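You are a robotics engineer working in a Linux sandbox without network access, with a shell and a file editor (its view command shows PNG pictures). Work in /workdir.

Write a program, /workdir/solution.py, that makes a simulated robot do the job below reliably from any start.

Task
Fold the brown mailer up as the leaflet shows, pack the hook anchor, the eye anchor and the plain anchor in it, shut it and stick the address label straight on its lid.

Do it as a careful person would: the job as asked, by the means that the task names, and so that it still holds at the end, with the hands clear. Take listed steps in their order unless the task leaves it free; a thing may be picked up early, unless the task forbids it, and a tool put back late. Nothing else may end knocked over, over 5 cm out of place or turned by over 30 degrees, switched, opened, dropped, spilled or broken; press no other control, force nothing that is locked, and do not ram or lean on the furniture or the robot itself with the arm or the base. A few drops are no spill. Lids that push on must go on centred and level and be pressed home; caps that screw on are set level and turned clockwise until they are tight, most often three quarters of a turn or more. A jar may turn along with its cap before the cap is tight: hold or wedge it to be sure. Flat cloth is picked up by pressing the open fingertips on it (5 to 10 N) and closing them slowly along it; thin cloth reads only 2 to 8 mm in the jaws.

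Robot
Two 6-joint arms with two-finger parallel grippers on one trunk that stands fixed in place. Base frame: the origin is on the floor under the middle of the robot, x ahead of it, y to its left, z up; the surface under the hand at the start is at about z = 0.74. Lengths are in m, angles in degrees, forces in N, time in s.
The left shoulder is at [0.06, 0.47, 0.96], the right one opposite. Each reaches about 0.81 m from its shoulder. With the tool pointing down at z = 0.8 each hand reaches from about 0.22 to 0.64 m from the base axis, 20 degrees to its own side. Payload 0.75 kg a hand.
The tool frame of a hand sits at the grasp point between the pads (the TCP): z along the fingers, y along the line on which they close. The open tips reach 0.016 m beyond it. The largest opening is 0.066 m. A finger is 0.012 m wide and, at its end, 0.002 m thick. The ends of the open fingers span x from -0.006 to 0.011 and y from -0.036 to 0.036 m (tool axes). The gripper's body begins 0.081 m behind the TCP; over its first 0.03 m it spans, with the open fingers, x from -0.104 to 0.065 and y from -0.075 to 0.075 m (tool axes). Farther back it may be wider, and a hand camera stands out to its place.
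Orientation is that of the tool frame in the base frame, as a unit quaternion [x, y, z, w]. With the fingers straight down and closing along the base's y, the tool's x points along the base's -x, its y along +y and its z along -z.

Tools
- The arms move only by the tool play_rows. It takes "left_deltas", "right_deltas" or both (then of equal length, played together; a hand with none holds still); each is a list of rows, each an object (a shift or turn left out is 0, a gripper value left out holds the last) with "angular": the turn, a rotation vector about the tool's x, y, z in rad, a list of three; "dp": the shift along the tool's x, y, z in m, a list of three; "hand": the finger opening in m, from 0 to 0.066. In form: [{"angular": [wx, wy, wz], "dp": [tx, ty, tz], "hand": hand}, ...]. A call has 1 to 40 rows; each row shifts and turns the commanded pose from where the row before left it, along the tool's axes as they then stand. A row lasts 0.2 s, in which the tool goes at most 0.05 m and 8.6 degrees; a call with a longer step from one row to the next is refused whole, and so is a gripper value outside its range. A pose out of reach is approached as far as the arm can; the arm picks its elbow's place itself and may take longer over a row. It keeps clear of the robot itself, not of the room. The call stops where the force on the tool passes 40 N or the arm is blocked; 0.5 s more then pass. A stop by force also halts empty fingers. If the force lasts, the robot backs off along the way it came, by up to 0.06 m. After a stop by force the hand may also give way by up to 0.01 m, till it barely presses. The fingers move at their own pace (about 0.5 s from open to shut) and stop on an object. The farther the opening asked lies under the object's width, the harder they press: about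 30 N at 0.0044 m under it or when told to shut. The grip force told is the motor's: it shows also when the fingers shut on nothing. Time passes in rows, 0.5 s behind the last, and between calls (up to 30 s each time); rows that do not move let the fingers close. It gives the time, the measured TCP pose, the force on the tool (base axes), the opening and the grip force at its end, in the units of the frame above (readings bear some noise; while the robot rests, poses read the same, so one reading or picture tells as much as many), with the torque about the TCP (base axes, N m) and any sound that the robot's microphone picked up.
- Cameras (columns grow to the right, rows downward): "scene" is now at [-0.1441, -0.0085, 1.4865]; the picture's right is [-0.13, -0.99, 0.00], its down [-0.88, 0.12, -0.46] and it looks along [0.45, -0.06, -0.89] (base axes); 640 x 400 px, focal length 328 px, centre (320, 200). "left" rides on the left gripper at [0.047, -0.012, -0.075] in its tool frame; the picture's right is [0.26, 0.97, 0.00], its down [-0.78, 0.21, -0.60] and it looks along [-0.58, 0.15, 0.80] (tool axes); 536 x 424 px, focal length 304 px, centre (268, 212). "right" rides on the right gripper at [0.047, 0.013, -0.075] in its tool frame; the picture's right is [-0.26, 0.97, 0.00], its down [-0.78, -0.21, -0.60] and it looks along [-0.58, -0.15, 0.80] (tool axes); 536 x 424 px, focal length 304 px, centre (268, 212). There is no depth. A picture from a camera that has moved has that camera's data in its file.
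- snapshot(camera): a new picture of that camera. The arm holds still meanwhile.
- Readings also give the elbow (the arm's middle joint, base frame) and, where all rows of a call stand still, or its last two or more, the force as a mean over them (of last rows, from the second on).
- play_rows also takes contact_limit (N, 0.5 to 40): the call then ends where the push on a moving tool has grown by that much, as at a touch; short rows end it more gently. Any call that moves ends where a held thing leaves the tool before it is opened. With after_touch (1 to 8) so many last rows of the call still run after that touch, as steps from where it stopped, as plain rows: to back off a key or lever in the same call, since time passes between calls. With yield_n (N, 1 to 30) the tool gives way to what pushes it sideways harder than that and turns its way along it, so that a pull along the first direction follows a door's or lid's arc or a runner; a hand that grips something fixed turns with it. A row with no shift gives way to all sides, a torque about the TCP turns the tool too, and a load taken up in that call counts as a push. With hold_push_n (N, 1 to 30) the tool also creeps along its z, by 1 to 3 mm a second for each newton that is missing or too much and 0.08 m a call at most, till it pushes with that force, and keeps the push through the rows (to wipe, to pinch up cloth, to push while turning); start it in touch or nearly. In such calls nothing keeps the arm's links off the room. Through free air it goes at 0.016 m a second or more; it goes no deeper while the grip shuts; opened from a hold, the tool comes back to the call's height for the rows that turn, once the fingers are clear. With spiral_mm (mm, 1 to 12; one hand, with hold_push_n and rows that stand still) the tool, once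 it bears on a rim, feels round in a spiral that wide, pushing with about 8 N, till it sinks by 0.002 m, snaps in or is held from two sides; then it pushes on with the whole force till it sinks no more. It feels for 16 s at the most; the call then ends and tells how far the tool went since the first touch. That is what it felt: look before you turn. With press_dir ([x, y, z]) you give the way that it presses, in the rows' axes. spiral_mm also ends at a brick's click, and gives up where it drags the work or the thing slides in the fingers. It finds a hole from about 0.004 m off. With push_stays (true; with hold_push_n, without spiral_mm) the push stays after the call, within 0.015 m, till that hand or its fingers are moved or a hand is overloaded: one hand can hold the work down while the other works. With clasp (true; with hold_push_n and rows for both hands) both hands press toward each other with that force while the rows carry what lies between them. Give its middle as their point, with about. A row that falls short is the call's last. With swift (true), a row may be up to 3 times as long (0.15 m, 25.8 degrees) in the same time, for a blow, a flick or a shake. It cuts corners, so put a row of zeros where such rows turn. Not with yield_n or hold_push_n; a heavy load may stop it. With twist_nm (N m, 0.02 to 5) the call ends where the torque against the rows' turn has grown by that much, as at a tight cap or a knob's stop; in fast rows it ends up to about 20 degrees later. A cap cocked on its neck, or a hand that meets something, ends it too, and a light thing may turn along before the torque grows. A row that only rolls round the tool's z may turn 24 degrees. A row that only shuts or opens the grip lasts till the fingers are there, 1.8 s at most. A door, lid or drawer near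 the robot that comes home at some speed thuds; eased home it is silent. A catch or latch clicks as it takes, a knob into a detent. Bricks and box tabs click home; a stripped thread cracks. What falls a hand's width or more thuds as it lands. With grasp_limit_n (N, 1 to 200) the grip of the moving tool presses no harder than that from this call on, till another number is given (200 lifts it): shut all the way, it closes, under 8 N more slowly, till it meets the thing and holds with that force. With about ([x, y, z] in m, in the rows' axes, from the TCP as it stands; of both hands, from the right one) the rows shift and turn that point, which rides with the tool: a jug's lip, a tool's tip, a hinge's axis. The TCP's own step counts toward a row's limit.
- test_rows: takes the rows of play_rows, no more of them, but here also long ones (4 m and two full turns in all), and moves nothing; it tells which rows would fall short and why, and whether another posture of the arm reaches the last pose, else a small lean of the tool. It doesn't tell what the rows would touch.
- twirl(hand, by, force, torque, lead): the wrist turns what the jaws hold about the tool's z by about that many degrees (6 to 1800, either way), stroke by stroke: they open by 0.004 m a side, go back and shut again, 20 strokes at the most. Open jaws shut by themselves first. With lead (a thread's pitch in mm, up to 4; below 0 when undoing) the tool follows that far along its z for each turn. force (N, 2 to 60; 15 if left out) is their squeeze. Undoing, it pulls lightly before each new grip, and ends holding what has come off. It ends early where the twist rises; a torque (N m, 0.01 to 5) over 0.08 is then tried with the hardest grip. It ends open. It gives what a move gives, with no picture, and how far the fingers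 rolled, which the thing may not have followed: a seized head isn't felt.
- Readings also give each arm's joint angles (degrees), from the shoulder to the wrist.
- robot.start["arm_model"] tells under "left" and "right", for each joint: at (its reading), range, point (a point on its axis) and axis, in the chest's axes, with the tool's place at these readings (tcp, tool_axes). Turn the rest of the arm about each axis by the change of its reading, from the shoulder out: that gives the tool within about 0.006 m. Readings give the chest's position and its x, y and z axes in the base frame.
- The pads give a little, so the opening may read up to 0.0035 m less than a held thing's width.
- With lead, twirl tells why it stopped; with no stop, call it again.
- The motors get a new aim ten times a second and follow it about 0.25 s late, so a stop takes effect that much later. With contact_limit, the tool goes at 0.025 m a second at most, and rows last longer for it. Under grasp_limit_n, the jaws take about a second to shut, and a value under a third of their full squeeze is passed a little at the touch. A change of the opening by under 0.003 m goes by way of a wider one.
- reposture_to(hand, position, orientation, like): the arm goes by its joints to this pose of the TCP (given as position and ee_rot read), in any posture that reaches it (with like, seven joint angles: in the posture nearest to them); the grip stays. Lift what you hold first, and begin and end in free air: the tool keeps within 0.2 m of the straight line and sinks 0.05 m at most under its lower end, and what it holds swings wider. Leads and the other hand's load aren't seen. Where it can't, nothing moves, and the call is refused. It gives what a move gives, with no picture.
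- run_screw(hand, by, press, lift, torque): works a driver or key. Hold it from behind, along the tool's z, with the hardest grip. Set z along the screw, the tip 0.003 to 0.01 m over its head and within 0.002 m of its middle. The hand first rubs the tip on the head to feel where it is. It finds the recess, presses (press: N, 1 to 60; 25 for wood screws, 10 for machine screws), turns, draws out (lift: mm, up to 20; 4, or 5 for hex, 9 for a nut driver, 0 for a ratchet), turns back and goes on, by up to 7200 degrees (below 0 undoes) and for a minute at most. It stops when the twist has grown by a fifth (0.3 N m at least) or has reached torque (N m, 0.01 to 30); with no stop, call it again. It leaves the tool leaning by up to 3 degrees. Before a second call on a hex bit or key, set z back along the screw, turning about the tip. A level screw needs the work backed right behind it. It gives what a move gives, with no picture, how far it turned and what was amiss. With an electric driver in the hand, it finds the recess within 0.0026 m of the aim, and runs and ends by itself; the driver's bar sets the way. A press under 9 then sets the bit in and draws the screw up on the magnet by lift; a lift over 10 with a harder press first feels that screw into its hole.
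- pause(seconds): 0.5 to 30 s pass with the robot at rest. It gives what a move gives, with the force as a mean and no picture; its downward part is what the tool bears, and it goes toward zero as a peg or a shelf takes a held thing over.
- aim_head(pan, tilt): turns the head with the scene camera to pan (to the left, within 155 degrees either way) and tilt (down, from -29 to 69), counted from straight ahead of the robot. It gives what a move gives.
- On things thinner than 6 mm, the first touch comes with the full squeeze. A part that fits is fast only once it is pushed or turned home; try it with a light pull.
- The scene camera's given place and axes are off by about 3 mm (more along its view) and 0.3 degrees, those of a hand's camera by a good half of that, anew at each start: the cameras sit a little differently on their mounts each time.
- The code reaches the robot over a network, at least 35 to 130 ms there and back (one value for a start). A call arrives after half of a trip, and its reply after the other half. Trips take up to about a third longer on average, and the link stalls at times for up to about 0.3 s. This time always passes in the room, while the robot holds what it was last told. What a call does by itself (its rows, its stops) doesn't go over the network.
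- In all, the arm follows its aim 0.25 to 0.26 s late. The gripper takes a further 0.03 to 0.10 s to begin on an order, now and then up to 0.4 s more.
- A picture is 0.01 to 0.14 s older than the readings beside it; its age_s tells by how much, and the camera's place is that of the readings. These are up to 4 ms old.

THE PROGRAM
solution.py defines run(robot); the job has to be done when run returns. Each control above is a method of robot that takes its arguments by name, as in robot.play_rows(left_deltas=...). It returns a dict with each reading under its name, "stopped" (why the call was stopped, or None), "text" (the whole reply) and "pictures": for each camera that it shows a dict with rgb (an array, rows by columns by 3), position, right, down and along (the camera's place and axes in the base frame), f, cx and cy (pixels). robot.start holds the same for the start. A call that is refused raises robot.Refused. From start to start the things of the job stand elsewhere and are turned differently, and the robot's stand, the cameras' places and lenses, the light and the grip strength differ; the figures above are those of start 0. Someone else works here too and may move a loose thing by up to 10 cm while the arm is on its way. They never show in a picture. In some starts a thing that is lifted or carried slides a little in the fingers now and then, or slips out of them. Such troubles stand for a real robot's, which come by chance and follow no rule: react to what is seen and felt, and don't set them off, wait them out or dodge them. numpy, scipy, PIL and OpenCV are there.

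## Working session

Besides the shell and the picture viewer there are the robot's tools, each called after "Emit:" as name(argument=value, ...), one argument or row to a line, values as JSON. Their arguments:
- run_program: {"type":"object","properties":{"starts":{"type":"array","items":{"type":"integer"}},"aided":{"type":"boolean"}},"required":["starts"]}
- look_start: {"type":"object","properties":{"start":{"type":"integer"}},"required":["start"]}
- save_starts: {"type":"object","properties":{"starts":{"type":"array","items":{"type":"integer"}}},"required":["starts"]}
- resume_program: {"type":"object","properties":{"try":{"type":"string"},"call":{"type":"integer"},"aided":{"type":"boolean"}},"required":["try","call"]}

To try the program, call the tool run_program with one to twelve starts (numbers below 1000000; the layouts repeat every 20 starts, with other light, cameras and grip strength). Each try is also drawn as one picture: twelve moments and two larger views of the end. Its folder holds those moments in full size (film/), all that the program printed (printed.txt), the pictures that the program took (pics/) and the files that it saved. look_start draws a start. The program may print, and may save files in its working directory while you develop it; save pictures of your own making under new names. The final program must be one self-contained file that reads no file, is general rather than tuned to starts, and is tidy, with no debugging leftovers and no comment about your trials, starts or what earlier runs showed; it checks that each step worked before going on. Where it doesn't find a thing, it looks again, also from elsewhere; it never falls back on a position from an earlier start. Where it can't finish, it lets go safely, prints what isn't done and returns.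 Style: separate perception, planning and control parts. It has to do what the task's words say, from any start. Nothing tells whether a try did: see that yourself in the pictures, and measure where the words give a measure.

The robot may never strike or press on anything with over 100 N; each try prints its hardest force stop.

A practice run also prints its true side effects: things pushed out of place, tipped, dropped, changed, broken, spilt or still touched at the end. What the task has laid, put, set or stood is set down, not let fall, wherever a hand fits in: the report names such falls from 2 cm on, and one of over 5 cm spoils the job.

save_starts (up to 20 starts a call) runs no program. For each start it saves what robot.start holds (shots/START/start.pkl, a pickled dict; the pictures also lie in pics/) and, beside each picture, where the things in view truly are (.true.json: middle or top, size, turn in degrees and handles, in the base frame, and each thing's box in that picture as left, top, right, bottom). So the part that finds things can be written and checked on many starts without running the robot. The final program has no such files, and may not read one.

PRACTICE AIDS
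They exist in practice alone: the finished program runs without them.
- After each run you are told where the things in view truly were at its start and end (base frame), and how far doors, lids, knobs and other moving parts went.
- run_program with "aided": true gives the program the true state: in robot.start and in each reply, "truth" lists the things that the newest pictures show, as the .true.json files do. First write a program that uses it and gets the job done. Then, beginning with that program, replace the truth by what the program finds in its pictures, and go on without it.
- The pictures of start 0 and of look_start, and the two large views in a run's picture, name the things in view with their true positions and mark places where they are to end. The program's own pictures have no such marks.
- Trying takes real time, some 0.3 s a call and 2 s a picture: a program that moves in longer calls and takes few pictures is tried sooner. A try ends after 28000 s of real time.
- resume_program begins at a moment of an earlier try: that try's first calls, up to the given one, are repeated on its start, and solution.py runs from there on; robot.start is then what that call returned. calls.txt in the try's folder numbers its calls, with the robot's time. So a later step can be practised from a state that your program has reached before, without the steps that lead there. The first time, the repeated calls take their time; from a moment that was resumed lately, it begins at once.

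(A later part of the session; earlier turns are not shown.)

```bash
cd /workdir; cat src/b_percept.py src/c_control.py
```

```text
# ======================================================================================
# Perception
# ======================================================================================

class View:
    """A picture with its camera, whose pose is in the base frame."""

    def __init__(self, picture):
        axes = np.column_stack([picture[key] for key in ('right', 'down', 'along')])
        self.pose = Pose(1000 * vec(*picture['position']), Rotation.from_matrix(axes).as_matrix())
        self.f, self.centre = picture['f'], vec(picture['cx'], picture['cy']) - 0.5
        self.rgb = np.asarray(picture['rgb'])[..., :3].astype(np.float32)
        log = np.log(self.rgb + 6)
        self.light = log.mean(2)
        self.warmth = log[..., 0] - log[..., 2]
        smooth = cv2.GaussianBlur(self.rgb, (0, 0), 1)
        black = (smooth.max(2) < 75) & (smooth[..., 0] < 1.25 * smooth[..., 2] + 14)
        black = cv2.morphologyEx(black.astype(np.uint8), cv2.MORPH_OPEN, np.ones((7, 7)))
        self.robot = cv2.dilate(black, np.ones((9, 9))).astype(np.float32)

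    def pixels(self, points):
        """Pixels of points given in the camera's frame."""
        return points[..., :2] / np.maximum(points[..., 2:], 1) * self.f + self.centre

    def project(self, points):
        return self.pixels(self.pose.inv(points))

    def cast(self, pixels, height):
        """Where the rays through pixels meet a level plane."""
        pixels = np.asarray(pixels, float)
        rays = np.concatenate([(pixels - self.centre) / self.f, np.ones_like(pixels[..., :1])], -1)
        rays = rays @ self.pose.R.T
        return self.pose.p + rays * (height - self.pose.p[2]) / rays[..., 2:]

    @staticmethod
    def sample(image, pixels, outside=np.nan):
        flat = pixels.reshape(len(pixels), -1, 2).astype(np.float32)
        values = cv2.remap(image, flat[..., 0], flat[..., 1], cv2.INTER_LINEAR,
                           borderValue=(outside,) * 4)
        return values.reshape(pixels.shape[:-1] + image.shape[2:])


def build_marks():
    """The visible lines of each panel: (start, end, whether it is a line on the card)."""
    marks = {name: [] for name in PANELS}
    for name, panel in PANELS.items():
        creases = [other for key, other in PANELS.items() if name in (key, other.parent)
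                   and other.parent is not None]
        outline = np.c_[panel.outline, np.full(len(panel.outline), CARD / 2)]
        if np.cross(outline, np.roll(outline, -1, 0))[:, 2].sum() < 0:
            outline = outline[::-1]
        for a, b in zip(outline, np.roll(outline, -1, 0)):
            on = [c for c in creases
                  if np.abs(np.cross(np.array([a, b]) - c.point, c.axis)).max() < 0.1]
            if not on or on[0] is panel:
                marks[name].append((a, b, bool(on)))
    return marks


MARKS = build_marks()


def hidden(points, eye, angles, owners):
    """Which points of the mailer another of its panels hides from the eye."""
    result = np.zeros(len(points), bool)
    for index, (name, panel) in enumerate(PANELS.items()):
        flat = folded(name, angles).inv
        p, e = flat(points) - CARD / 2 * Z, flat(eye) - CARD / 2 * Z
        crosses = (p[:, 2] * e[2] < 0) & (owners != index)
        for i in np.flatnonzero(crosses & ~result):
            hit = p[i] + (e - p[i]) * p[i, 2] / (p[i, 2] - e[2])
            result[i] = cv2.pointPolygonTest(panel.outline.astype(np.float32),
                                             (hit[0], hit[1]), True) > -1.5
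    return result


class Probes:
    """Short pieces of the mailer's lines, and how the picture looks across each of them."""

    def __init__(self, view, seen, angles, reach, panels):
        """`seen` is the mailer's pose in the camera's frame; `reach` is in pixels."""
        self.view, self.names = view, list(PANELS)
        eye, rows = seen.inv.p, []
        for name in panels:
            place = folded(name, angles)
            face = np.sign(place.inv(eye)[2] - CARD / 2)
            for a, b, ridge in MARKS[name]:
                along, length = unit(b - a), np.linalg.norm(b - a)
                share = np.linspace(0, 1, int(length) + 2)[:, None]
                dense = a + share * (b - a) + face * CARD / 2 * Z
                local = seen(place(dense))
                pixels = view.pixels(local)
                walked = np.r_[0, np.cumsum(np.linalg.norm(np.diff(pixels, axis=0), axis=1))]
                cell = np.floor(walked / max(walked[-1], 1) * 0.999 * round(walked[-1] / 14))
                for k in np.unique(cell) if walked[-1] > 7 else ():
                    i = int(np.median(np.flatnonzero(cell == k)))
                    if local[i, 2] > 30 and (np.abs(pixels[i] / view.centre - 1) < 1).all():
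                        rows.append((self.names.index(name), dense[i], along, ridge))
        self.count = len(rows)
        if not rows:
            return
        self.owner, self.flat, along, self.ridge = map(np.array, zip(*rows))
        points = self.place(self.flat, angles)
        self.origin = view.pixels(seen(points))
        tangent = view.pixels(seen(self.place(self.flat + 0.5 * along, angles))) - self.origin
        tangent /= np.linalg.norm(tangent, axis=1, keepdims=True)
        self.normal = tangent @ [[0, 1], [-1, 0]]
        outward = view.pixels(seen(self.place(self.flat + np.cross(along, Z), angles)))
        self.normal *= np.sign(((outward - self.origin) * self.normal).sum(1))[:, None]
        rim = view.pixels(seen(self.place(self.flat * [1, 1, -1] + CARD * Z, angles)))
        shows_rim = ((rim - self.origin) * self.normal).sum(1) > 1.5
        self.offsets = np.arange(-reach - 6, reach + 6.1, 0.5)
        grid = (self.origin[:, None, None] + self.offsets[:, None, None] * self.normal[:, None, None]
                + np.linspace(-6, 6, 7)[:, None] * tangent[:, None, None])
        self.free = ((view.sample(view.robot, grid, 1).max(2) < 0.5)
                     & ~hidden(points, eye, angles, self.owner)[:, None])
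        self.strength = self.respond(grid, shows_rim) * ndimage.minimum_filter1d(self.free, 9, 1)

    def place(self, flat, angles):
        points = np.empty_like(flat)
        for index in np.unique(self.owner):
            points[self.owner == index] = folded(self.names[index], angles)(flat[self.owner == index])
        return points

    def respond(self, grid, shows_rim):
        """0 to 1 across each piece: how much it looks like a dark line, or like an edge."""
        light, warmth = (self.view.sample(image, grid, 0).mean(2)
                         for image in (self.view.light, self.view.warmth))
        line = ndimage.gaussian_filter1d(light, 7, 1) - ndimage.gaussian_filter1d(light, 2, 1)
        step, tint = (ndimage.gaussian_filter1d(x, 2.2, 1, order=1) for x in (light, warmth))
        step = np.where(shows_rim[:, None] & (step > 0), 0, step)
        raw = np.where(self.ridge[:, None], line / 0.02, np.hypot(step / 0.012, tint / 0.010))
        peaks = (raw == ndimage.maximum_filter1d(raw, 5, 1)) & (raw > 0.3)
        return peaks * raw ** 2 / (1 + raw ** 2)

    def shifts(self, seen, angles):
        """How far each piece lies from where it was probed, across its line."""
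        pixels = self.view.pixels(seen(self.place(self.flat, angles)))
        return ((pixels - self.origin) * self.normal).sum(1)

    def match(self, shifts, spread):
        """The likeliest line near each piece, and the belief in it."""
        near = self.strength * np.exp(-0.5 * ((self.offsets - shifts[:, None]) / spread) ** 2)
        total = near.sum(1)
        return (near @ self.offsets) / np.maximum(total, 1e-9), total / (total + 0.15)

    def score(self, shifts, spread=1.5):
        """How well each piece lies on a line; NaN where the picture can't tell."""
        near = self.strength * np.exp(-0.5 * ((self.offsets - shifts[:, None]) / spread) ** 2)
        index = np.clip(np.searchsorted(self.offsets, shifts), 0, len(self.offsets) - 1)
        return np.where(self.free[np.arange(self.count), index], near.max(1), np.nan)


def nudged(pose, x):
    """A pose shifted by x[:3] and turned by x[3:6] in its own axes."""
    return pose @ Pose(x[:3], from_rotvec(np.radians(x[3:6])))


def slope(function, x, h=0.01):
    base = function(x)
    return np.column_stack([(function(x + h * e) - base) / h for e in np.eye(len(x))])


Fit = namedtuple('Fit', 'x information score pieces')


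def track(view, seen, angles, prior, loose=(), panels=PANELS, start=None, spreads=(10, 5, 2.5)):
    """Fits the mailer to a picture: a nudge of `seen`, then changes of the loose creases.

    `prior` is the covariance of these."""
    def state(x):
        changed = {name: angles.get(name, 0) + d for name, d in zip(loose, x[6:])}
        return nudged(seen, x), {**angles, **changed}

    x = np.zeros(len(prior)) if start is None else start
    stiffness = np.linalg.inv(prior)
    for spread in spreads:
        probes = Probes(view, *state(x), round(2.5 * spread), panels)
        if probes.count < 8:
            return Fit(x, 0 * prior, 0, 0)
        x0, J = x, slope(lambda y: probes.shifts(*state(y)), x)
        for width in np.geomspace(spread, 0.5 * spread, 8):
            found, belief = probes.match(J @ (x - x0), width)
            information = J.T * belief @ J / max(2.0, 0.6 * width) ** 2
            pull = J.T * belief @ (found + J @ x0) / max(2.0, 0.6 * width) ** 2
            x = np.linalg.solve(information + stiffness, pull)
    scores = probes.score(J @ (x - x0))
    pieces = int(np.isfinite(scores).sum())
    return Fit(x, information, np.nansum(scores) / max(pieces, 1), pieces)


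def nominal_mount(side):
    """A hand camera's pose from the fingertips."""
    axes = [[0.2563 * side, 0.9666, 0], [-0.7754, 0.2059 * side, -0.597],
            [-0.577, 0.1528 * side, 0.8023]]
    return Pose(vec(43.6, -12.45 * side, -91.5), Rotation.from_matrix(np.transpose(axes)).as_matrix())


FINGER_OUTLINE = np.array([[6.8, 40.4, -11.5], [5.1, 32.9, 0.5], [-4.95, 32.6, -0.2],
                           [-9.65, 33.95, -12.2]])


def measure_mount(view, side):
    """Where a hand camera truly sits, from the outline of the open fingertips."""
    nominal = nominal_mount(side)
    light = cv2.GaussianBlur(np.exp(view.light), (0, 0), 1.2)

    def misfit(shift):
        total = 0
        for flip in (1, -1):
            corners = view.pixels(Pose(nominal.p + shift, nominal.R).inv(FINGER_OUTLINE * [1, flip, 1]))
            for a, b in zip(corners, corners[1:]):
                normal = unit(b - a) @ [[0, 1], [-1, 0]]
                normal *= np.sign((a - corners.mean(0)) @ normal)
                line = np.linspace(a, b, 9)[1:-1]
                outer, inner = view.sample(light, np.array([line + normal, line - normal]), 0)
                total += np.mean(outer - inner)
        return 0.2 * shift @ shift - total

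    guesses = np.mgrid[-3:4:1.5, -3:4:1.5, -3:4:3].reshape(3, -1).T
    best = minimize(misfit, min(guesses, key=misfit) + 0.3, method='Powell', options={'xtol': 0.01})
    return Pose(nominal.p + best.x, nominal.R)


class Belief:
    """A Kalman filter over both arms' joint offsets and the mailer's place (x, y, z, yaw)."""

    JOINTS = {LEFT: slice(0, 6), RIGHT: slice(6, 12)}
    PLACE = slice(12, 16)

    def __init__(self):
        self.x = np.r_[np.zeros(14), TABLE, 0]
        self.P = np.diag(np.r_[[0.6, 0.6, 0.6, 2.5, 2, 3] * 2, 8, 8, 2, 2] ** 2)
        self.mount = {side: nominal_mount(side) for side in HAND}
        self.angles = {}

    def offsets(self, side):
        return self.x[self.JOINTS[side]].copy()

    @staticmethod
    def place_of(x):
        return Pose(x[12:15].copy(), turn(Z, x[15]))

    @property
    def place(self):
        return self.place_of(self.x)

    def put(self, pose, shift, spin):
        """The mailer is about at this pose, give or take so many mm and degrees."""
        self.x[[12, 13, 15]] = pose.p[0], pose.p[1], pose.yaw
        self.P[[12, 13, 15], [12, 13, 15]] += vec(shift, shift, spin) ** 2

    def doubt(self, shift, spin):
        self.put(self.place, shift, spin)

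    def camera(self, side, q, x=None):
        x = self.x if x is None else x
        return forward(side, q + x[self.JOINTS[side]]) @ self.mount[side]

    def see(self, view, side, q, loose=None, panels=PANELS):
        """Takes in a hand camera's picture if the mailer is found in it.

        `loose` maps creases whose angles are to be measured to their doubt in degrees."""
        loose = loose or {}
        joints = np.arange(16)[self.JOINTS[side]]
        P = self.P.copy()
        P[joints, joints] += vec(0.05, 0.06, 0.06, 0.15, 0.12, 0.15) ** 2
        seen = self.camera(side, q).inv @ self.place

        def nudge(x):
            change = seen.inv @ self.camera(side, q, x).inv @ self.place_of(x)
            return np.r_[change.p, np.degrees(rotvec(change.R))]

        H = slope(nudge, self.x)
        prior = np.diag(np.r_[np.zeros(6), list(loose.values())] ** 2)
        prior[:6, :6] = H @ P @ H.T + np.diag([0.04] * 3 + [0.005] * 3)
        fit = search(view, seen, self.angles, prior, list(loose), panels)
        if found(fit):
            gain = P @ H.T @ np.linalg.inv(prior[:6, :6])
            after = np.linalg.inv(np.linalg.inv(prior) + fit.information)
            self.x = self.x + gain @ fit.x[:6]
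            self.P = P - gain @ (prior - after)[:6, :6] @ gain.T
            for name, change in zip(loose, fit.x[6:]):
                self.angles[name] = self.angles.get(name, 0) + change
        return fit


def found(fit):
    return fit.score > 0.5 and fit.pieces >= 25


def search(view, seen, angles, prior, loose=(), panels=PANELS):
    """Tracks the mailer from the expected pose and, where that is unsure, from others."""
    def merit(fit):
        return (fit.score - 0.3) * fit.pieces - 0.3 * fit.x @ np.linalg.solve(prior, fit.x)

    best = track(view, seen, angles, prior, loose, panels)
    draws = np.random.default_rng(0).multivariate_normal(0 * best.x, prior, 6)
    for start in np.vstack([0 * best.x, draws]):
        if best.score > 0.6 and best.pieces >= 25:
            break
        fit = track(view, seen, angles, prior, loose, panels, start, (24, 12, 6, 2.5))
        best = max(best, fit, key=merit)
    return best


# ======================================================================================
# Control
# ======================================================================================

class Failed(Exception):
    """A step of the job could not be done."""


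# A way point of the fingertips' midpoint; what is left out stays as it was. Speed is in
# mm a row, and force is what the tips are to exert there.
Way = namedtuple('Way', 'p R gap speed force', defaults=(None,) * 5)

OPEN = 66.0
JOINT_LAG = vec(0.40, 0.60, 0.58, 0.25, 0.2, 0.4)       # degrees lost to friction
JOINT_STIFFNESS = vec(48, 265, 240, 10.4, 37, 10.4)     # N m per radian


class Arm:
    """What is known of one arm; makes the rows that bring it to true poses."""

    def __init__(self, side, reading):
        self.side, self.name = side, HAND[side]
        self.offsets = np.zeros(6)      # true joint angles less the read ones
        self.bias = np.zeros(6)         # commanded lead that makes up for sag
        self.update(reading)
        self.gap = self.width
        self.resync()

    def update(self, reading):
        name = self.name
        self.read = Pose(1000 * vec(*reading[name + '_position']),
                         Rotation.from_quat(reading[name + '_ee_rot']).as_matrix())
        self.width = 1000 * reading[name + '_width']
        self.felt = vec(*reading[name + '_ft_force'])
        q = np.delete(reading[name + '_joint angles'], 2)
        J = jacobian(self.side, q) * np.pi / 180
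        self.q = q + np.linalg.pinv(J) @ (self.read(TIP) - forward(self.side, q).p)

    def resync(self):
        """After a stop, the arm has sagged from the pose that it took as its command."""
        self.command = forward(self.side, self.q + self.bias) @ Pose(-TIP, np.eye(3))
        self.goal, self.q_goal = self.pose, self.q
        self.slack, self.force = np.zeros(6), np.zeros(3)

    def calibrate(self, offsets):
        self.offsets = offsets
        self.goal = forward(self.side, self.q_goal + offsets)

    @property
    def pose(self):
        return forward(self.side, self.q + self.offsets)

    def row_to(self, goal, gap, force):
        q = inverse(self.side, goal, self.q_goal)
        if q is None or (q < JOINT_LOW).any() or (q > JOINT_HIGH).any():
            raise Failed(f'a pose is out of the {self.name} arm\'s reach')
        q = q - self.offsets
        self.slack = np.clip(self.slack + (q - self.q_goal) / 0.08, -1, 1)
        if force.any() and np.allclose(q, self.q_goal):
            self.slack *= 0.3
        push = np.degrees(jacobian(self.side, q).T @ force / 1000 / JOINT_STIFFNESS)
        command = (forward(self.side, q + JOINT_LAG * self.slack + self.bias + push)
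                   @ Pose(-TIP, np.eye(3)))
        step = self.command.inv @ command
        shift, spin = at_most(step.p, 49), at_most(rotvec(step.R), np.radians(8.5))
        self.command = self.command @ Pose(shift, from_rotvec(spin))
        self.goal, self.q_goal, self.gap, self.force = goal, q, gap, force
        return {'dp': (shift / 1000).tolist(), 'angular': spin.tolist(), 'hand': gap / 1000}

    def learn(self):
        """Leads the joints by what they still lack, and takes up their friction that way."""
        if not self.force.any():
            lack = self.q_goal - self.q
            self.bias = self.bias + 0.7 * lack
            self.slack = np.where(np.abs(lack) > 0.2 * JOINT_LAG, np.sign(lack), self.slack)


class Arms:
    """Moves the hands along way points given in a frame of choice."""

    SPEED, TURN_RATE, FORCE_RATE, MOST_ROWS = 35.0, 6.5, 6.0, 40

    def __init__(self, robot):
        self.robot = robot
        self.arm = {side: Arm(side, robot.start) for side in HAND}
        self.frame = WORLD
        self.clicks = 0

    def at(self, side):
        """Where the fingertips are, by the readings."""
        return self.frame.inv @ self.arm[side].pose

    def goal(self, side):
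        return self.frame.inv @ self.arm[side].goal

    def take(self, reply):
        for arm in self.arm.values():
            arm.update(reply)
        self.clicks += reply['text'].count('click')
        return reply

    def wait(self, seconds):
        self.take(self.robot.pause(seconds=seconds))

    def spelled_out(self, side, ways, count):
        """`count` way points with nothing left out, in the base frame."""
        arm, frame = self.arm[side], self.frame
        path = [Way(*arm.goal, arm.gap, None, arm.force)]
        for way in (list(ways) + [Way()] * count)[:count]:
            last = path[-1]
            path.append(Way(last.p if way.p is None else frame(way.p),
                            last.R if way.R is None else frame.R @ way.R,
                            last.gap if way.gap is None else way.gap, way.speed or self.SPEED,
                            last.force if way.force is None else frame.R @ way.force))
        return path[1:]

    def rows(self, legs):
        """The rows that bring each hand to its next way point, all in the same time."""
        starts, count = {}, 1
        for side, way in legs.items():
            arm = self.arm[side]
            spin = rotvec(arm.goal.R.T @ way.R)
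            starts[side] = arm.goal, spin, arm.gap, arm.force
            count = max(count, np.linalg.norm(way.p - arm.goal.p) / way.speed,
                        np.degrees(np.linalg.norm(spin)) / self.TURN_RATE,
                        np.linalg.norm(way.force - arm.force) / self.FORCE_RATE)
        rows = []
        for share in steps(0, 1, 1 / (count - 1e-6)):
            rows.append({})
            for side, (pose, spin, gap, force) in starts.items():
                way = legs[side]
                goal = Pose(pose.p + share * (way.p - pose.p), pose.R @ from_rotvec(share * spin))
                rows[-1][side] = self.arm[side].row_to(goal, gap + share * (way.gap - gap),
                                                       force + share * (way.force - force))
        return rows

    def send(self, legs, **options):
        """Plays the legs. Gives None, or why they were stopped and in which leg."""
        rows = [(index, row) for index, leg in enumerate(legs) for row in self.rows(leg)]
        for first in range(0, len(rows), self.MOST_ROWS):
            batch = rows[first:first + self.MOST_ROWS]
            deltas = {HAND[side] + '_deltas': [row[side] for _, row in batch] for side in legs[0]}
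            reply = self.take(self.robot.play_rows(**deltas, **options))
            if reply['stopped']:
                number = re.search(r'row (\d+)', reply['stopped'])
                index, row = batch[min(int(number[1]) if number else 1, len(batch)) - 1]
                for side, arm in self.arm.items():
                    arm.resync()
                    arm.gap = 1000 * row[side]['hand'] if side in row else arm.gap
                return reply['stopped'], index
        return None

    def play(self, paths, learn=False, carrying=False, **options):
        """Plays way points for one or both hands together. Tells whether all were played.

        Card that slides out from between the fingers stops a call; that is played on."""
        count = max(map(len, paths.values()))
        pressing = [side for side, arm in self.arm.items() if arm.force.any()]
        full = {side: self.spelled_out(side, paths.get(side, ()), count)
                for side in {*paths, *pressing}}
        sides, first = list(paths), 0
        for _ in range(8):
            stop = self.send([{side: full[side][i] for side in sides} for i in range(first, count)],
                             **options)
            if stop is None:
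                for side in paths if learn else ():
                    self.arm[side].learn()
                return True
            if carrying or 'left the tool' not in stop[0]:
                break
            sides, first = list(full), first + stop[1]
        return False

    def move(self, side, *ways, **options):
        return self.play({side: ways}, **options)

    def reposture(self, side, p, R, like):
        """Goes by the joints to a pose, in the posture next to the joint angles `like`."""
        arm = self.arm[side]
        q = inverse(side, self.frame @ Pose(p, R), like)
        if q is None:
            raise Failed(f'a pose is out of the {arm.name} arm\'s reach')
        tcp = forward(side, q - arm.offsets) @ Pose(-TIP, np.eye(3))
        self.take(self.robot.reposture_to(
            hand=arm.name, position=(tcp.p / 1000).tolist(),
            orientation=Rotation.from_matrix(tcp.R).as_quat().tolist(),
            like=np.insert(q - arm.offsets, 2, 0).tolist()))
        arm.resync()
        arm.command, arm.bias[3:] = tcp, 0
```

```bash
cd /workdir; cat src/z_dev.py
```

```text
# ---------------------------------------------------------------- development harness
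import pickle, glob
from PIL import Image
np.set_printoptions(precision=1,suppress=True,linewidth=200)
SH={'front wall':'F','back wall':'B','lid':'Lid','tuck flap':'T','left front ear':'lfe','right front ear':'rfe','left back ear':'lbe','right back ear':'rbe','left outer wall':'Lo','right outer wall':'Ro','left wall top':'Lt','right wall top':'Rt','left inner wall':'Li','right inner wall':'Ri','left lid wing':'lw','right lid wing':'rw'}
DQ18={LEFT:vec(-0.06,-0.24,0.36,1.01,-0.74,3.28),RIGHT:vec(0.38,0.39,-0.31,-1.88,0.39,1.56)}
class Spy:
    def __init__(s,robot,n=0):
        s.r=robot; s.start=robot.start; s.n=n; s.Refused=robot.Refused; s.T={}; s.seen=set(); s.note(robot.start); s.last=robot.start
    def note(s,r):
        if 'truth' in r:
            s.seen={t['name'] for t in r['truth']}
            for t in r['truth']: s.T[t['name']]=t
    def __getattr__(s,k):
        f=getattr(s.r,k)
        def g(**a):
            r=f(**a); s.n+=1; s.note(r); s.last=r
            x=[l for l in r['text'].split('\n') if any(w in l for w in('short','sound','click','thud','heard'))]
            if r['stopped'] or x: print('  !!',s.n,(r['stopped'] or '')[:110],[l[:150] for l in x])
            return r
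        return g
    def ang(s,n):
        for k,v in SH.items():
            if v==n: return s.T['brown mailer '+k]['now']
    def box(s):
        t=s.T['brown mailer']; ti=s.T.get('brown mailer front wall')
        yaw=t['yaw']+90
        return on_table(1000*t['centre'][0],1000*t['centre'][1],yaw)
def log(A,tag='',sides=()):
    s=A.robot; o=f'{s.n} {tag}'
    for side in sides:
        p=A.at(side).p; e=p-A.goal(side).p; F=A.frame.R.T@A.arm[side].felt
        o+=f" {HAND[side][0]}({p[0]:.0f},{p[1]:.0f},{p[2]:.0f}) e({e[0]:.0f},{e[1]:.0f},{e[2]:.0f}) F({F[0]:.0f},{F[1]:.0f},{F[2]:.0f}) w{A.arm[side].width:.1f}"
    d=tangles(A)
    o+=" | "+" ".join(f"{v}{'=' if 'brown mailer '+k in s.seen else '~'}{d[KEY[v]]:.0f}" for k,v in SH.items() if abs(d.get(KEY[v],0))>1.5)
    if 'brown mailer' in s.seen:
        t=s.T['brown mailer']; c=A.frame.inv(1000*vec(*t['centre'])); o+=f" box({c[0]:.0f},{c[1]:.0f},{c[2]:.0f} y{wrap(t['yaw']+90-A.frame.yaw):.0f} t{t['tilt']})"
    print(o)
def snap(A,cam,name=None):
    r=A.robot.snapshot(camera=cam); c=r['pictures'][cam]
    if name:
        Image.fromarray(c['rgb']).save(name+'.png'); pickle.dump(dict(pic=c,truth=r.get('truth'),q={k:a.q for k,a in A.arm.items()},frame=tuple(A.frame),bel=pack(A.bel.__dict__),T=A.robot.T),open(name+'.pkl','wb'))
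    return c
def pack(x):
    if isinstance(x,Pose): return ('POSE',x.p,x.R)
    if isinstance(x,dict): return {k:pack(v) for k,v in x.items()}
    return x
def unpack(x):
    if isinstance(x,tuple) and len(x)==3 and isinstance(x[0],str) and x[0]=='POSE': return Pose(x[1],x[2])
    if isinstance(x,dict): return {k:unpack(v) for k,v in x.items()}
    return x
def save(A,tag='',extra=None):
    n=A.robot.n; pickle.dump(pack(dict(arm={k:a.__dict__ for k,a in A.arm.items()},frame=A.frame,T=A.robot.T,bel=A.bel.__dict__,extra=extra)),open(f'st{n}.pkl','wb')); print('## checkpoint',n,tag)
def load(robot,run,n):
    d=unpack(pickle.load(open(glob.glob(f'/workdir/runs/{run}*/st{n}.pkl')[0],'rb')))
    A=Arms.__new__(Arms); A.robot=Spy(robot,n); A.robot.T={**d['T'],**A.robot.T}; A.frame=d['frame']; A.clicks=0; A.arm={}; A.extra=d['extra']; A.bel=Belief(); A.bel.__dict__=d['bel']
    for k,v in d['arm'].items(): A.arm[k]=Arm.__new__(Arm); A.arm[k].__dict__=v
    return A
KEY={'F':'front','B':'back','Lid':'lid','T':'flap','lfe':('ear',-1,1),'rfe':('ear',-1,-1),'lbe':('ear',1,1),'rbe':('ear',1,-1),'Lo':('outer',1),'Ro':('outer',-1),'Lt':('top',1),'Rt':('top',-1),'Li':('inner',1),'Ri':('inner',-1),'lw':('wing',1),'rw':('wing',-1)}
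def tangles(A):
    d={KEY[v]:A.robot.T['brown mailer '+k]['now'] for k,v in SH.items() if 'brown mailer '+k in A.robot.T}
    for wall,end in (('front',-1),('back',1)):
        for sd in ('left','right'):
            n=f'brown mailer {sd} {wall} ear'
            if n in A.robot.seen and f'brown mailer {wall} wall' not in A.robot.seen:
                ax=A.robot.box().R.T@vec(*A.robot.T[n]['axis']); k=end*(1 if sd=='left' else -1)
                d[wall]=atan2(k*ax[2],k*end*ax[0]); A.robot.T.setdefault(f'brown mailer {wall} wall',{})['now']=d[wall]
    return d
def look(A,side,name=None,mount=False,loose=None):
    n=name or f'v{A.robot.n+1}'
    v=View(snap(A,HAND[side],n)); B=A.bel; B.angles=tangles(A)
    if mount: B.mount[side]=measure_mount(v,side); print('mount',B.mount[side].p-nominal_mount(side).p)
    p0=A.at(side).p
    f=B.see(v,side,A.arm[side].q,loose)
    for k,a in A.arm.items(): a.calibrate(B.offsets(k))
    A.frame=B.place; t=A.robot.box()
    print(f'{A.robot.n} look {HAND[side][0]} {f.score:.2f} {f.pieces} tipshift',A.at(side).p-p0,'box-true',A.frame.p-t.p,round(A.frame.yaw-t.yaw,1))
    return f
def fresh(robot):
    A=Arms(Spy(robot)); A.bel=Belief()
    A.take(A.robot.aim_head(pan=0,tilt=60)); snap(A,'scene'); A.bel.put(A.robot.box(),0,0); A.frame=A.bel.place
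    for i,(p,back,cl) in enumerate([((-10,130,110),(0,0.25,1),(0,1,0)),((10,120,70),(0.25,0.7,1),(1,0,0)),((60,140,50),(0,0.5,1),(0,1,0))]):
        A.play({s:[Way(vec(*p)*[1,s,1],tool(vec(*back)*[1,s,1],vec(*cl)*[s,1,1]),OPEN)] for s in HAND},learn=True)
        for s in HAND: look(A,s,mount=i==0)
    print(A.bel.offsets(LEFT),A.bel.offsets(RIGHT)); snap(A,'scene')
    return A
def rebox(A,shift=2,spin=1):
    snap(A,'scene'); A.bel.put(A.robot.box(),shift,spin); A.frame=A.bel.place
def go(A,side,*ways,tag='',quiet=False,**k):
    ok=A.move(side,*ways,**k)
    if not quiet: log(A,tag,[side])
    return ok
def hold(A,side,u,v,tilt=20,force=18,gap=OPEN,back=None,closing=None):
    R=tool(lean(side*V,tilt) if back is None else back,side*U if closing is None else closing)
    A.move(side,Way(vec(u,v,90),R,gap,None,0*Z),Way(vec(u,v,20)),learn=True)
    go(A,side,Way(vec(u,v,5),speed=5),Way(force=-force*Z),tag='hold')
def unhold(A,side,z=90):
    p=A.at(side).p
    A.move(side,Way(force=0*Z),Way(vec(p[0],p[1],z),speed=20))
def pry(A,side,edge,out,radius,angle,tilt=20,closing=1,lg=False,push=4):
    """friction-lift with the outer fingertip"""
    back=lean(out,tilt); R=tool(back,closing*out); off=-closing*R[:,1]*OPEN/2
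    P=lambda r,z:edge+r*out+z*Z+off
    A.move(side,Way(P(6,70),R,OPEN,None,0*Z),Way(P(6,16)),learn=True)
    look(A,side)
    A.move(side,Way(P(6,8),R),learn=True)
    go(A,side,Way(P(6,0.5),speed=3),Way(force=-4*Z),tag='touch')
    z=(A.at(side).p-off)[2]; print('touch z',round(z,1))
    go(A,side,Way(P(0,z),speed=2,force=-5*Z-2*out),Way(force=-4*Z-push*out),Way(force=-2*Z-push*out),tag='edge')
    W=[Way(P(radius*(cos(a)-1),z+radius*sin(a)),speed=3.5,force=-push*(1+a/120)*(cos(a)*out+sin(a)*Z)) for a in steps(0,angle,6)]
    if lg:
        for i in range(0,len(W),3): go(A,side,*W[i:i+3])
    else: go(A,side,*W,tag='arc')
    a=angle-8; r=radius+14
    go(A,side,Way(P(r*cos(a)-radius,z+r*sin(a)),speed=6,force=0*Z),Way(P(12,r*sin(a)+10),speed=20),tag='free')
def nip(A,side,edge,out,length,angle,closing=1,sidelean=0,clear=3.5,squeeze=6,press=15,lg=True,tag='nip'):
    """edge: point on the free edge (z=0); out: outward direction; length: hinge to edge"""
    ax=np.cross(out,Z)          # folding axis
    def R(a): return turn(ax,a)@tool(lean(ax,sidelean),closing*out)
    a0=-3
    def P(a,w,heel,z=0): return heel+turn(ax,a)@out*w/2+z*Z
    heel=edge+(clear-OPEN)*out+3*Z
    A.move(side,Way(P(a0,OPEN,heel,60),R(a0),OPEN,None,0*Z),Way(P(a0,OPEN,heel,14)),learn=True,grasp_limit_n=squeeze)
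    look(A,side)
    A.move(side,Way(P(a0,OPEN,heel,8),R(a0)),learn=True)
    go(A,side,Way(P(a0,OPEN,heel,0),speed=3),Way(force=-8*Z),tag='touch')
    w=OPEN-clear
    A.arm[side].gap=0
    go(A,side,Way(P(a0,w,heel,0)),Way(),Way(),Way(force=-press*Z),tag='squeeze')
    W=[Way(P(a,w,heel),R(a)) for a in steps(a0,angle,3)]
    if lg:
        for i in range(0,len(W),4): go(A,side,*W[i:i+4],tag='  lift')
    else: go(A,side,*W,tag='lift')
    snap(A,'scene',tag+'_s'); log(A,'top',[side])
    A.arm[side].gap=OPEN
    go(A,side,Way(),Way(),Way(force=0*Z),Way(P(angle,w,heel,25)+5*out,speed=8),Way(P(angle,w,heel,80)),tag='free',grasp_limit_n=200)
def scoop_way(hinge,out,tilt=35,closing=1,gap=OPEN):
    R=tool(lean(out,tilt),closing*out); off=-closing*R[:,1]*gap/2
    def P(a,r,back=0):  # tip behind the panel at angle a
        return hinge+r*(cos(a)*out+sin(a)*Z)+(1.5+back)*(sin(a)*out-cos(a)*Z)+off
    return R,P,off

def drag2(A,target,force=10,pts=None,speed=8,tilt=20):
    pts=pts or {s:vec(0,s*120,3) for s in HAND}
    R={s:tool(lean(s*V,tilt),V) for s in HAND}
    A.play({s:[Way(pts[s]+70*Z,R[s],0,None,0*Z),Way(pts[s]+12*Z)] for s in HAND},learn=True,grasp_limit_n=200)
    A.play({s:[Way(pts[s],speed=4),Way(force=-force*Z)] for s in HAND}); log(A,'press',HAND)
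    rel=A.frame.inv@target; n=max(1,int(abs(rel.yaw)/5))
    A.play({s:[Way(k*rel.p*[1,1,0]+turn(Z,k*rel.yaw)@pts[s],speed=speed) for k in np.linspace(0,1,n+1)[1:]] for s in HAND})
    A.frame=target; log(A,'dragged',HAND)
    A.play({s:[Way(force=0*Z),Way(pts[s]+70*Z,speed=20)] for s in HAND}); rebox(A)
def tips(A,side,tag=''):
    p=A.at(side); w=A.arm[side].width; a,b=p.p+p.R[:,1]*w/2,p.p-p.R[:,1]*w/2
    print(f'{A.robot.n} {tag} tips',a.round(1),b.round(1),'w',round(w,1),'F',(A.frame.R.T@A.arm[side].felt).round(0))
def drag2(A,target,force=7,pts=None,speed=8,tilt=15):
    pts=pts or {s:vec(0,s*115,3) for s in HAND}
    R={s:tool(lean(s*V,tilt),V) for s in HAND}
    A.play({s:[Way(pts[s]+70*Z,R[s],0,None,0*Z),Way(pts[s]+12*Z)] for s in HAND},learn=True,grasp_limit_n=200)
    rel=A.frame.inv@target; n=max(1,int(abs(rel.yaw)/5))
    P={s:[k*rel.p*[1,1,0]+turn(Z,k*rel.yaw)@pts[s] for k in np.linspace(0,1,n+1)] for s in HAND}
    A.play({s:[Way(pts[s],speed=4),Way(force=-force*Z)]+[Way(b,speed=speed,force=-force*Z+0.5*force*unit(b-a)) for a,b in zip(P[s],P[s][1:])]+[Way(),Way(force=-force*Z)] for s in HAND})
    A.frame=target; log(A,'dragged',HAND)
    A.play({s:[Way(force=0*Z),Way(pts[s]+70*Z,speed=20)] for s in HAND}); rebox(A)
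def nip(A,side,edge,out,angle,closing=1,sidelean=0,clear=2.5,squeeze=13,press=24,tag='nip'):
    ax=np.cross(out,Z)
    def R(a): return turn(ax,a)@tool(lean(ax,sidelean),closing*out)
    def P(a,w,z=0): return heel+turn(ax,a)@out*w/2+z*Z
    heel=edge+(clear-OPEN)*out+3*Z; a0=-2.2
    A.move(side,Way(P(a0,OPEN,50),R(a0),OPEN,None,0*Z),Way(P(a0,OPEN,18)),learn=True,grasp_limit_n=squeeze)
    look(A,side)
    A.move(side,Way(P(a0,OPEN,8),R(a0)),learn=True)
    A.move(side,Way(P(a0,OPEN,1),speed=3),Way(force=-press*Z))
    A.arm[side].gap=54
    A.move(side,Way(P(a0,63,0)),Way(),Way(),Way(),*[Way(P(a,62.5),R(a)) for a in steps(a0,angle,3)],Way(),Way()); tips(A,side,tag); log(A)
    A.arm[side].gap=OPEN
    go(A,side,Way(),Way(),Way(force=0*Z),Way(P(angle,62,25)+5*out,speed=8),Way(P(angle/2,62,60),R(angle/2)),tag='free',grasp_limit_n=200)
def nip(A,side,edge,out,angle,closing=1,sidelean=0,clear=3,squeeze=6,press=15,tag='nip'):
    ax=np.cross(out,Z)
    def R(a): return turn(ax,a)@tool(lean(ax,sidelean),closing*out)
    def P(a,w,z=0): return heel+turn(ax,a)@out*w/2+z*Z
    heel=edge+(clear-OPEN)*out+3*Z; a0=-2.6
    A.move(side,Way(P(a0,OPEN,50),R(a0),OPEN,None,0*Z),Way(P(a0,OPEN,18)),learn=True,grasp_limit_n=squeeze)
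    look(A,side)
    A.move(side,Way(P(a0,OPEN,8),R(a0)),learn=True)
    A.move(side,Way(P(a0,OPEN,1),speed=3),Way(force=-press*Z))
    A.arm[side].gap=54
    A.move(side,Way(P(a0,63,0)),Way(),Way(),Way(),*[Way(P(a,62.5),R(a)) for a in steps(a0,angle,3)],Way(),Way()); tips(A,side,tag); log(A)
    A.arm[side].gap=OPEN
    go(A,side,Way(),Way(),Way(force=0*Z),Way(P(angle,62,25)+5*out,speed=8),Way(P(angle/2,62,60),R(angle/2)),tag='free',grasp_limit_n=200)
def ori(side,az,ln,roll):
    d=cos(az)*side*V-sin(az)*U
    return turn(np.cross(Z,d),ln)@turn(Z,side*roll)@tool(Z,side*U)
def ear_pt(end,side,ph,o,r=42,z=27):
    hinge=vec(end*WALL_U,side*EAR_V,0); d=cos(ph)*side*V-sin(ph)*end*U; n=sin(ph)*side*V+cos(ph)*end*U
    return hinge+r*d+z*Z+o*n
NORMAL=vec(45,25,110,0,45,45)
FLIP=vec(35,35,110,-90,-35,0)
def ear_ways(end,side,phs,z=16):
    W=[]
    for ph in phs:
        K=(-15,30,60,90,125,150)
        if end==BACK: az=np.interp(ph,K,(0,0,10,10,20,25)); ln=np.interp(ph,K,(45,45,45,45,50,50)); o=np.interp(ph,K,(22,11,7,5,3,4))
        else: az=np.interp(ph,K,(5,0,-5,-10,-10,-10)); ln=np.interp(ph,K,(40,40,40,38,35,35)); o=np.interp(ph,K,(24,13,6,5,6,6))
        W.append(Way(ear_pt(end,side,ph,o,44,z),ori(side,az,ln,-60),speed=9))
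    return W
def fold_ear(A,end,side,top=150,hold=12):
    w=ear_ways(end,side,[-18])[0]
    A.move(side,Way(w.p+30*side*V+65*Z,w.R,OPEN),Way(w.p+30*side*V+25*Z),learn=True); log(A,'hover',[side])
    A.bel.doubt(1.5,.5); look(A,side)
    go(A,side,Way(w.p+12*side*V+8*Z,w.R,0),Way(w.p),learn=True,tag='start')
    for phs in ((0,15,30),(45,60),(75,90),(108,125),(138,top)): go(A,side,*ear_ways(end,side,phs),tag=str(phs[-1]))
    A.wait(hold); log(A)
    W=ear_ways(end,side,(125,100,75,60))
    go(A,side,*[w._replace(speed=15) for w in W],Way(W[-1].p+35*side*V+40*Z),tag='free')
def nip(A,side,edge,out,angle,closing=1,clear=3,squeeze=6,press=15,tag='nip',hold=3):
    ax=np.cross(out,Z)
    def R(a): return turn(ax,a)@tool(Z,closing*out)
    def P(a,w,z=0): return heel+turn(ax,a)@out*w/2+z*Z
    heel=edge+(clear-OPEN)*out+3*Z; a0=-2.6
    A.move(side,Way(P(a0,OPEN,50),R(a0),OPEN,None,0*Z),Way(P(a0,OPEN,18)),learn=True,grasp_limit_n=squeeze)
    A.bel.doubt(1.5,.5); look(A,side)
    go(A,side,Way(P(a0,OPEN,8),R(a0)),learn=True,tag='over')
    A.move(side,Way(P(a0,OPEN,1),speed=3),Way(force=-press*Z))
    A.arm[side].gap=54
    A.move(side,Way(P(a0,63,0)),Way(),Way(),Way(),*[Way(P(a,62.5),R(a)) for a in steps(a0,angle,3)],*[Way()]*(5*hold)); tips(A,side,tag); log(A)
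    A.arm[side].gap=OPEN
    go(A,side,Way(),Way(),Way(force=0*Z),Way(P(angle,62,25)+5*out,speed=8),Way(P(angle/2,62,70),R(angle/2)),tag='free',grasp_limit_n=200)
def fold_ear(A,end,side,top=150,hold=12):
    w=ear_ways(end,side,[-18])[0]
    A.move(side,Way(w.p+30*side*V+65*Z,w.R,OPEN),Way(w.p+30*side*V+25*Z),learn=True)
    A.bel.doubt(1.5,.5); look(A,side)
    A.move(side,Way(w.p+12*side*V+8*Z,w.R,0),Way(w.p),learn=True)
    go(A,side,*ear_ways(end,side,(0,15,30,45,60,75,90,108,125,138,top)),tag='ear')
    A.wait(hold)
    W=ear_ways(end,side,(125,100,75,60))
    go(A,side,*[w._replace(speed=15) for w in W],Way(W[-1].p+35*side*V+40*Z),tag='free')
def side_R(side,l,bk=6): return turn(V,bk)@tool(lean(side*V,l),-V)
def scoop_side(A,side,u=-8):
    R=side_R(side,33,0); c=-side*R[:,1]; g=OPEN
    def O(v,z): return vec(u,side*v,z)-c*g/2
    A.move(side,Way(O(230,60),R,g),Way(O(230,25)),learn=True)
    A.bel.doubt(1.5,.5); look(A,side)
    go(A,side,Way(O(228,4),R,speed=10),learn=True,tag='low')
    def P(a,r): return O(98.3+r*cos(a)+1.5*sin(a),1.5+r*sin(a)-1.5*cos(a))
    go(A,side,Way(O(208,4),speed=4),*[Way(P(a,108),speed=6) for a in (8,15)],tag='in')
    for aa in ((25,35,45),(55,65,75),(83,90)): go(A,side,*[Way(P(a,106),speed=10) for a in aa],tag=str(aa[-1]))
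    A.wait(4)
    go(A,side,*[Way(P(a,106),speed=15) for a in (75,60,45)],Way(P(42,135),speed=15),tag='free')
def roll_side(A,side,u=-8):
    def W(I,l,g,speed=6):
        R=side_R(side,l); return Way(vec(u,side*I[0],I[1])-side*R[:,1]*g/2,R,g,speed)
    go(A,side,W((215,100),25,52,20),W((205,60),25,52,20),learn=True,tag='ready')
    go(A,side,*[W((101+120*cos(a),120*sin(a)-18),25,52,10) for a in (42,55,65,78,90)],tag='up')
    for k in ([((83,98),25,52),((68,88),25,52)],[((58,76),25,52)],[((52,62),25,53)],[((54,45),21,49)],[((62,31),15,40)],[((76,22),8,25)],[((90,20),3,10)]):
        go(A,side,*[W(*x) for x in k],tag=str(k[-1]))
    go(A,side,Way(gap=0),Way(),Way(),Way(),tag='shut')
def erect(A,end,side):
    R=ori(side,0,45,-60)
    if end==BACK:
        go(A,side,Way(vec(60,side*185,110),R),Way(vec(135,side*175,115)),Way(vec(125,side*118,110)),Way(vec(56,side*118,112),speed=8),Way(),tag='erect')
        go(A,side,Way(vec(90,side*125,112),speed=12),Way(vec(90,side*185,120)),tag='free')
    else:
        go(A,side,Way(vec(-50,side*150,75),R),Way(vec(-85,side*125,65)),Way(vec(-85,side*86,40)),Way(vec(-62,side*86,40),speed=4),Way(),tag='erect')
        go(A,side,Way(vec(-78,side*90,42),speed=8),Way(vec(-70,side*150,85)),tag='free')
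def roll_side(A,side,u=-8):
    def W(I,l,g,speed=6):
        R=side_R(side,l); return Way(vec(u,side*I[0],I[1])-side*R[:,1]*g/2,R,g,speed)
    A.move(side,W((215,100),25,52,20),W((205,60),25,52,20),learn=True)
    go(A,side,*[W((101+120*cos(a),120*sin(a)-18),25,52,10) for a in (42,55,65,78,90)],*[W(*x) for x in (((83,98),25,52),((68,88),25,52),((58,76),25,54),((50,62),25,57))],tag='over')
    for k in ([((51,45),21,54),((60,30),15,44)],[((76,20),8,26)],[((89,16),3,12)]):
        if not go(A,side,*[W(*x) for x in k],tag=str(k[-1])): go(A,side,W(*k[-1]),tag='again')
        print([l for l in A.robot.last['text'].split('\n') if not l.startswith(('left','right','chest','head','clock'))])
    go(A,side,Way(gap=0),Way(),Way(),Way(force=-8*Z),Way(),tag='shut')
    print([l for l in A.robot.last['text'].split('\n') if not l.startswith(('left','right','chest','head','clock'))],[k for k in A.robot.last if not k.startswith(('left','right'))])
def carry(A,side,target):
    T=A.goal(side); rel=A.frame.inv@target; rel=Pose(rel.p*[1,1,0],rel.R); G=rel@T
    go(A,side,Way(force=0*Z),Way(G.p,G.R,speed=15),Way(),tag='carry')
    A.bel.put(target,3,1.5); A.frame=A.bel.place
def roll_side(A,side,u=-8):
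    def W(I,l,g,speed=6):
        R=side_R(side,l); return Way(vec(u,side*I[0],I[1])-side*R[:,1]*g/2,R,g,speed)
    A.move(side,W((215,100),25,52,20),W((205,60),25,52,20),learn=True)
    go(A,side,*[W((101+120*cos(a),120*sin(a)-18),25,52,10) for a in (42,55,65,78,90)],*[W(*x) for x in (((83,98),25,52),((68,88),25,52),((58,76),25,54),((50,62),25,57))],tag='over')
    go(A,side,*[W(*x) for x in (((51,45),21,54),((60,30),15,44),((76,20),8,26),((89,16),3,12))],tag='in'); log(A,'',[-side])
    go(A,side,Way(gap=0),Way(),Way(),Way(force=-8*Z),Way(),tag='shut')
def roll_side(A,side,u=-8):
    def W(I,l,g,speed=6):
        R=side_R(side,l); return Way(vec(u,side*I[0],I[1])-side*R[:,1]*g/2,R,g,speed)
    A.move(side,W((215,100),25,52,20),W((205,60),25,52,20),learn=True)
    go(A,side,*[W((101+120*cos(a),120*sin(a)-18),25,52,10) for a in (42,55,65,78,90)],*[W(*x) for x in (((83,98),25,52),((68,88),25,52),((58,76),25,54),((50,62),25,57))],tag='over')
    go(A,side,*[W(*x) for x in (((51,45),21,54),((55,28),16,50),((62,19),12,43))],tag='low')
    go(A,side,*[W(*x) for x in (((76,22),7,28),((90,30),3,12))],tag='in'); log(A,'',[-side])
    go(A,side,Way(gap=6),Way(),Way(),tag='shut')
    go(A,side,Way(force=-15*Z),Way(),tag='down')
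def tab(A,side):
    a=tangles(A); print('     tab',[a[(k,side)] for k in('outer','top','inner')],folded(('inner',side),a)(vec(0,side*222,1.5))[1:].round(1))
TURNED=vec(50,30,100,30,45,-130)
def roll_side(A,side,u=-8):
    def W(I,l,g,speed=6):
        R=ori(side,0,l,np.interp(I[0],(110,205),(-90,-72))); return Way(vec(u,side*I[0],I[1])-side*R[:,1]*g/2,R,g,speed)
    w=W((190,135),15,OPEN)
    A.move(side,Way(w.p+[0,0,10])); A.reposture(side,w.p,w.R,TURNED)
    A.move(side,W((200,110),20,OPEN,20),learn=True); A.bel.doubt(1.5,.5); look(A,side)
    A.move(side,W((215,100),22,52,20),W((205,60),22,52,20),learn=True)
    go(A,side,*[W((101+120*cos(a),120*sin(a)-18),25,52,10) for a in (42,55,65,78,90)],*[W(*x) for x in (((83,98),25,52),((68,88),25,52),((58,76),25,54),((50,62),25,57))],tag='over')
    go(A,side,*[W(*x) for x in (((51,45),21,54),((55,28),16,50),((62,19),12,43),((76,22),8,28),((89,30),5,12))],tag='in'); tab(A,side)
    c=vec(u,side*95,30)
    for k in range(2):
        go(A,side,Way(c,side_R(side,5,0),0,force=0*Z),Way(),Way(),tag='shut'); tab(A,side)
        go(A,side,Way(force=-8*Z),Way(R=side_R(side,0,0)),Way(),tag='0'); tab(A,side)
        go(A,side,Way(R=side_R(side,-7,0)),Way(),tag='-7'); tab(A,side)
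        go(A,side,Way(gap=14,force=0*Z),Way(),Way(R=side_R(side,5,0)),tag='loose'); tab(A,side)
def seat(A,side,u=-8):
    go(A,side,Way(gap=24),Way(vec(u,side*95,72),speed=15),Way(vec(u,side*91,68),side_R(side,0,0),3),Way(),learn=True,tag='over'); tab(A,side)
    go(A,side,Way(vec(u,side*91,61),speed=4),Way(force=-26*Z),Way(),tag='top'); tab(A,side)
    go(A,side,Way(force=0*Z),Way(vec(u,side*93,72)),tag='off'); tab(A,side)
def roll_side(A,side,u=-8):
    def W(I,l,g,speed=6):
        R=ori(side,0,l,np.interp(I[0],(110,205),(-90,-72))); return Way(vec(u,side*I[0],I[1])-side*R[:,1]*g/2,R,g,speed)
    w=W((190,135),15,OPEN)
    A.move(side,Way(w.p+[0,0,10])); A.reposture(side,w.p,w.R,TURNED)
    A.move(side,W((200,110),20,OPEN,20),learn=True); A.bel.doubt(1.5,.5); look(A,side)
    A.move(side,W((215,100),22,52,20),W((205,60),22,52,20),learn=True)
    go(A,side,*[W((101+120*cos(a),120*sin(a)-18),25,52,10) for a in (42,55,65,78,90)],*[W(*x) for x in (((83,98),25,52),((68,88),25,52),((58,76),25,54),((50,62),25,57))],
       *[W(*x) for x in (((51,45),21,54),((55,28),16,50),((62,19),12,43),((76,22),8,28),((89,30),5,12))],tag='in'); tab(A,side)
    c=vec(u,side*95,30)
    go(A,side,Way(c,side_R(side,5,0),0,force=0*Z),Way(),Way(),Way(force=-8*Z),Way(R=side_R(side,0,0)),Way(R=side_R(side,-7,0)),Way(),tag='-7'); tab(A,side)
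    A.move(side,Way(gap=14,force=0*Z),Way(R=side_R(side,0,0)))
def shove(A,side,target,u=-8):
    A.move(side,Way(vec(u,side*95,75),side_R(side,0,0),26),Way(vec(u,side*95,32),speed=15),Way(gap=0),Way(),Way())
    T=A.goal(side); rel=A.frame.inv@target; rel=Pose(rel.p*[1,1,0],rel.R); G=rel@T
    go(A,side,Way(G.p,G.R,speed=15),Way(),tag='carry')
    A.bel.put(target,3,1.5); A.frame=A.bel.place
    go(A,side,Way(gap=26),Way(),Way(vec(u,side*95,85),speed=15),tag='up')
```

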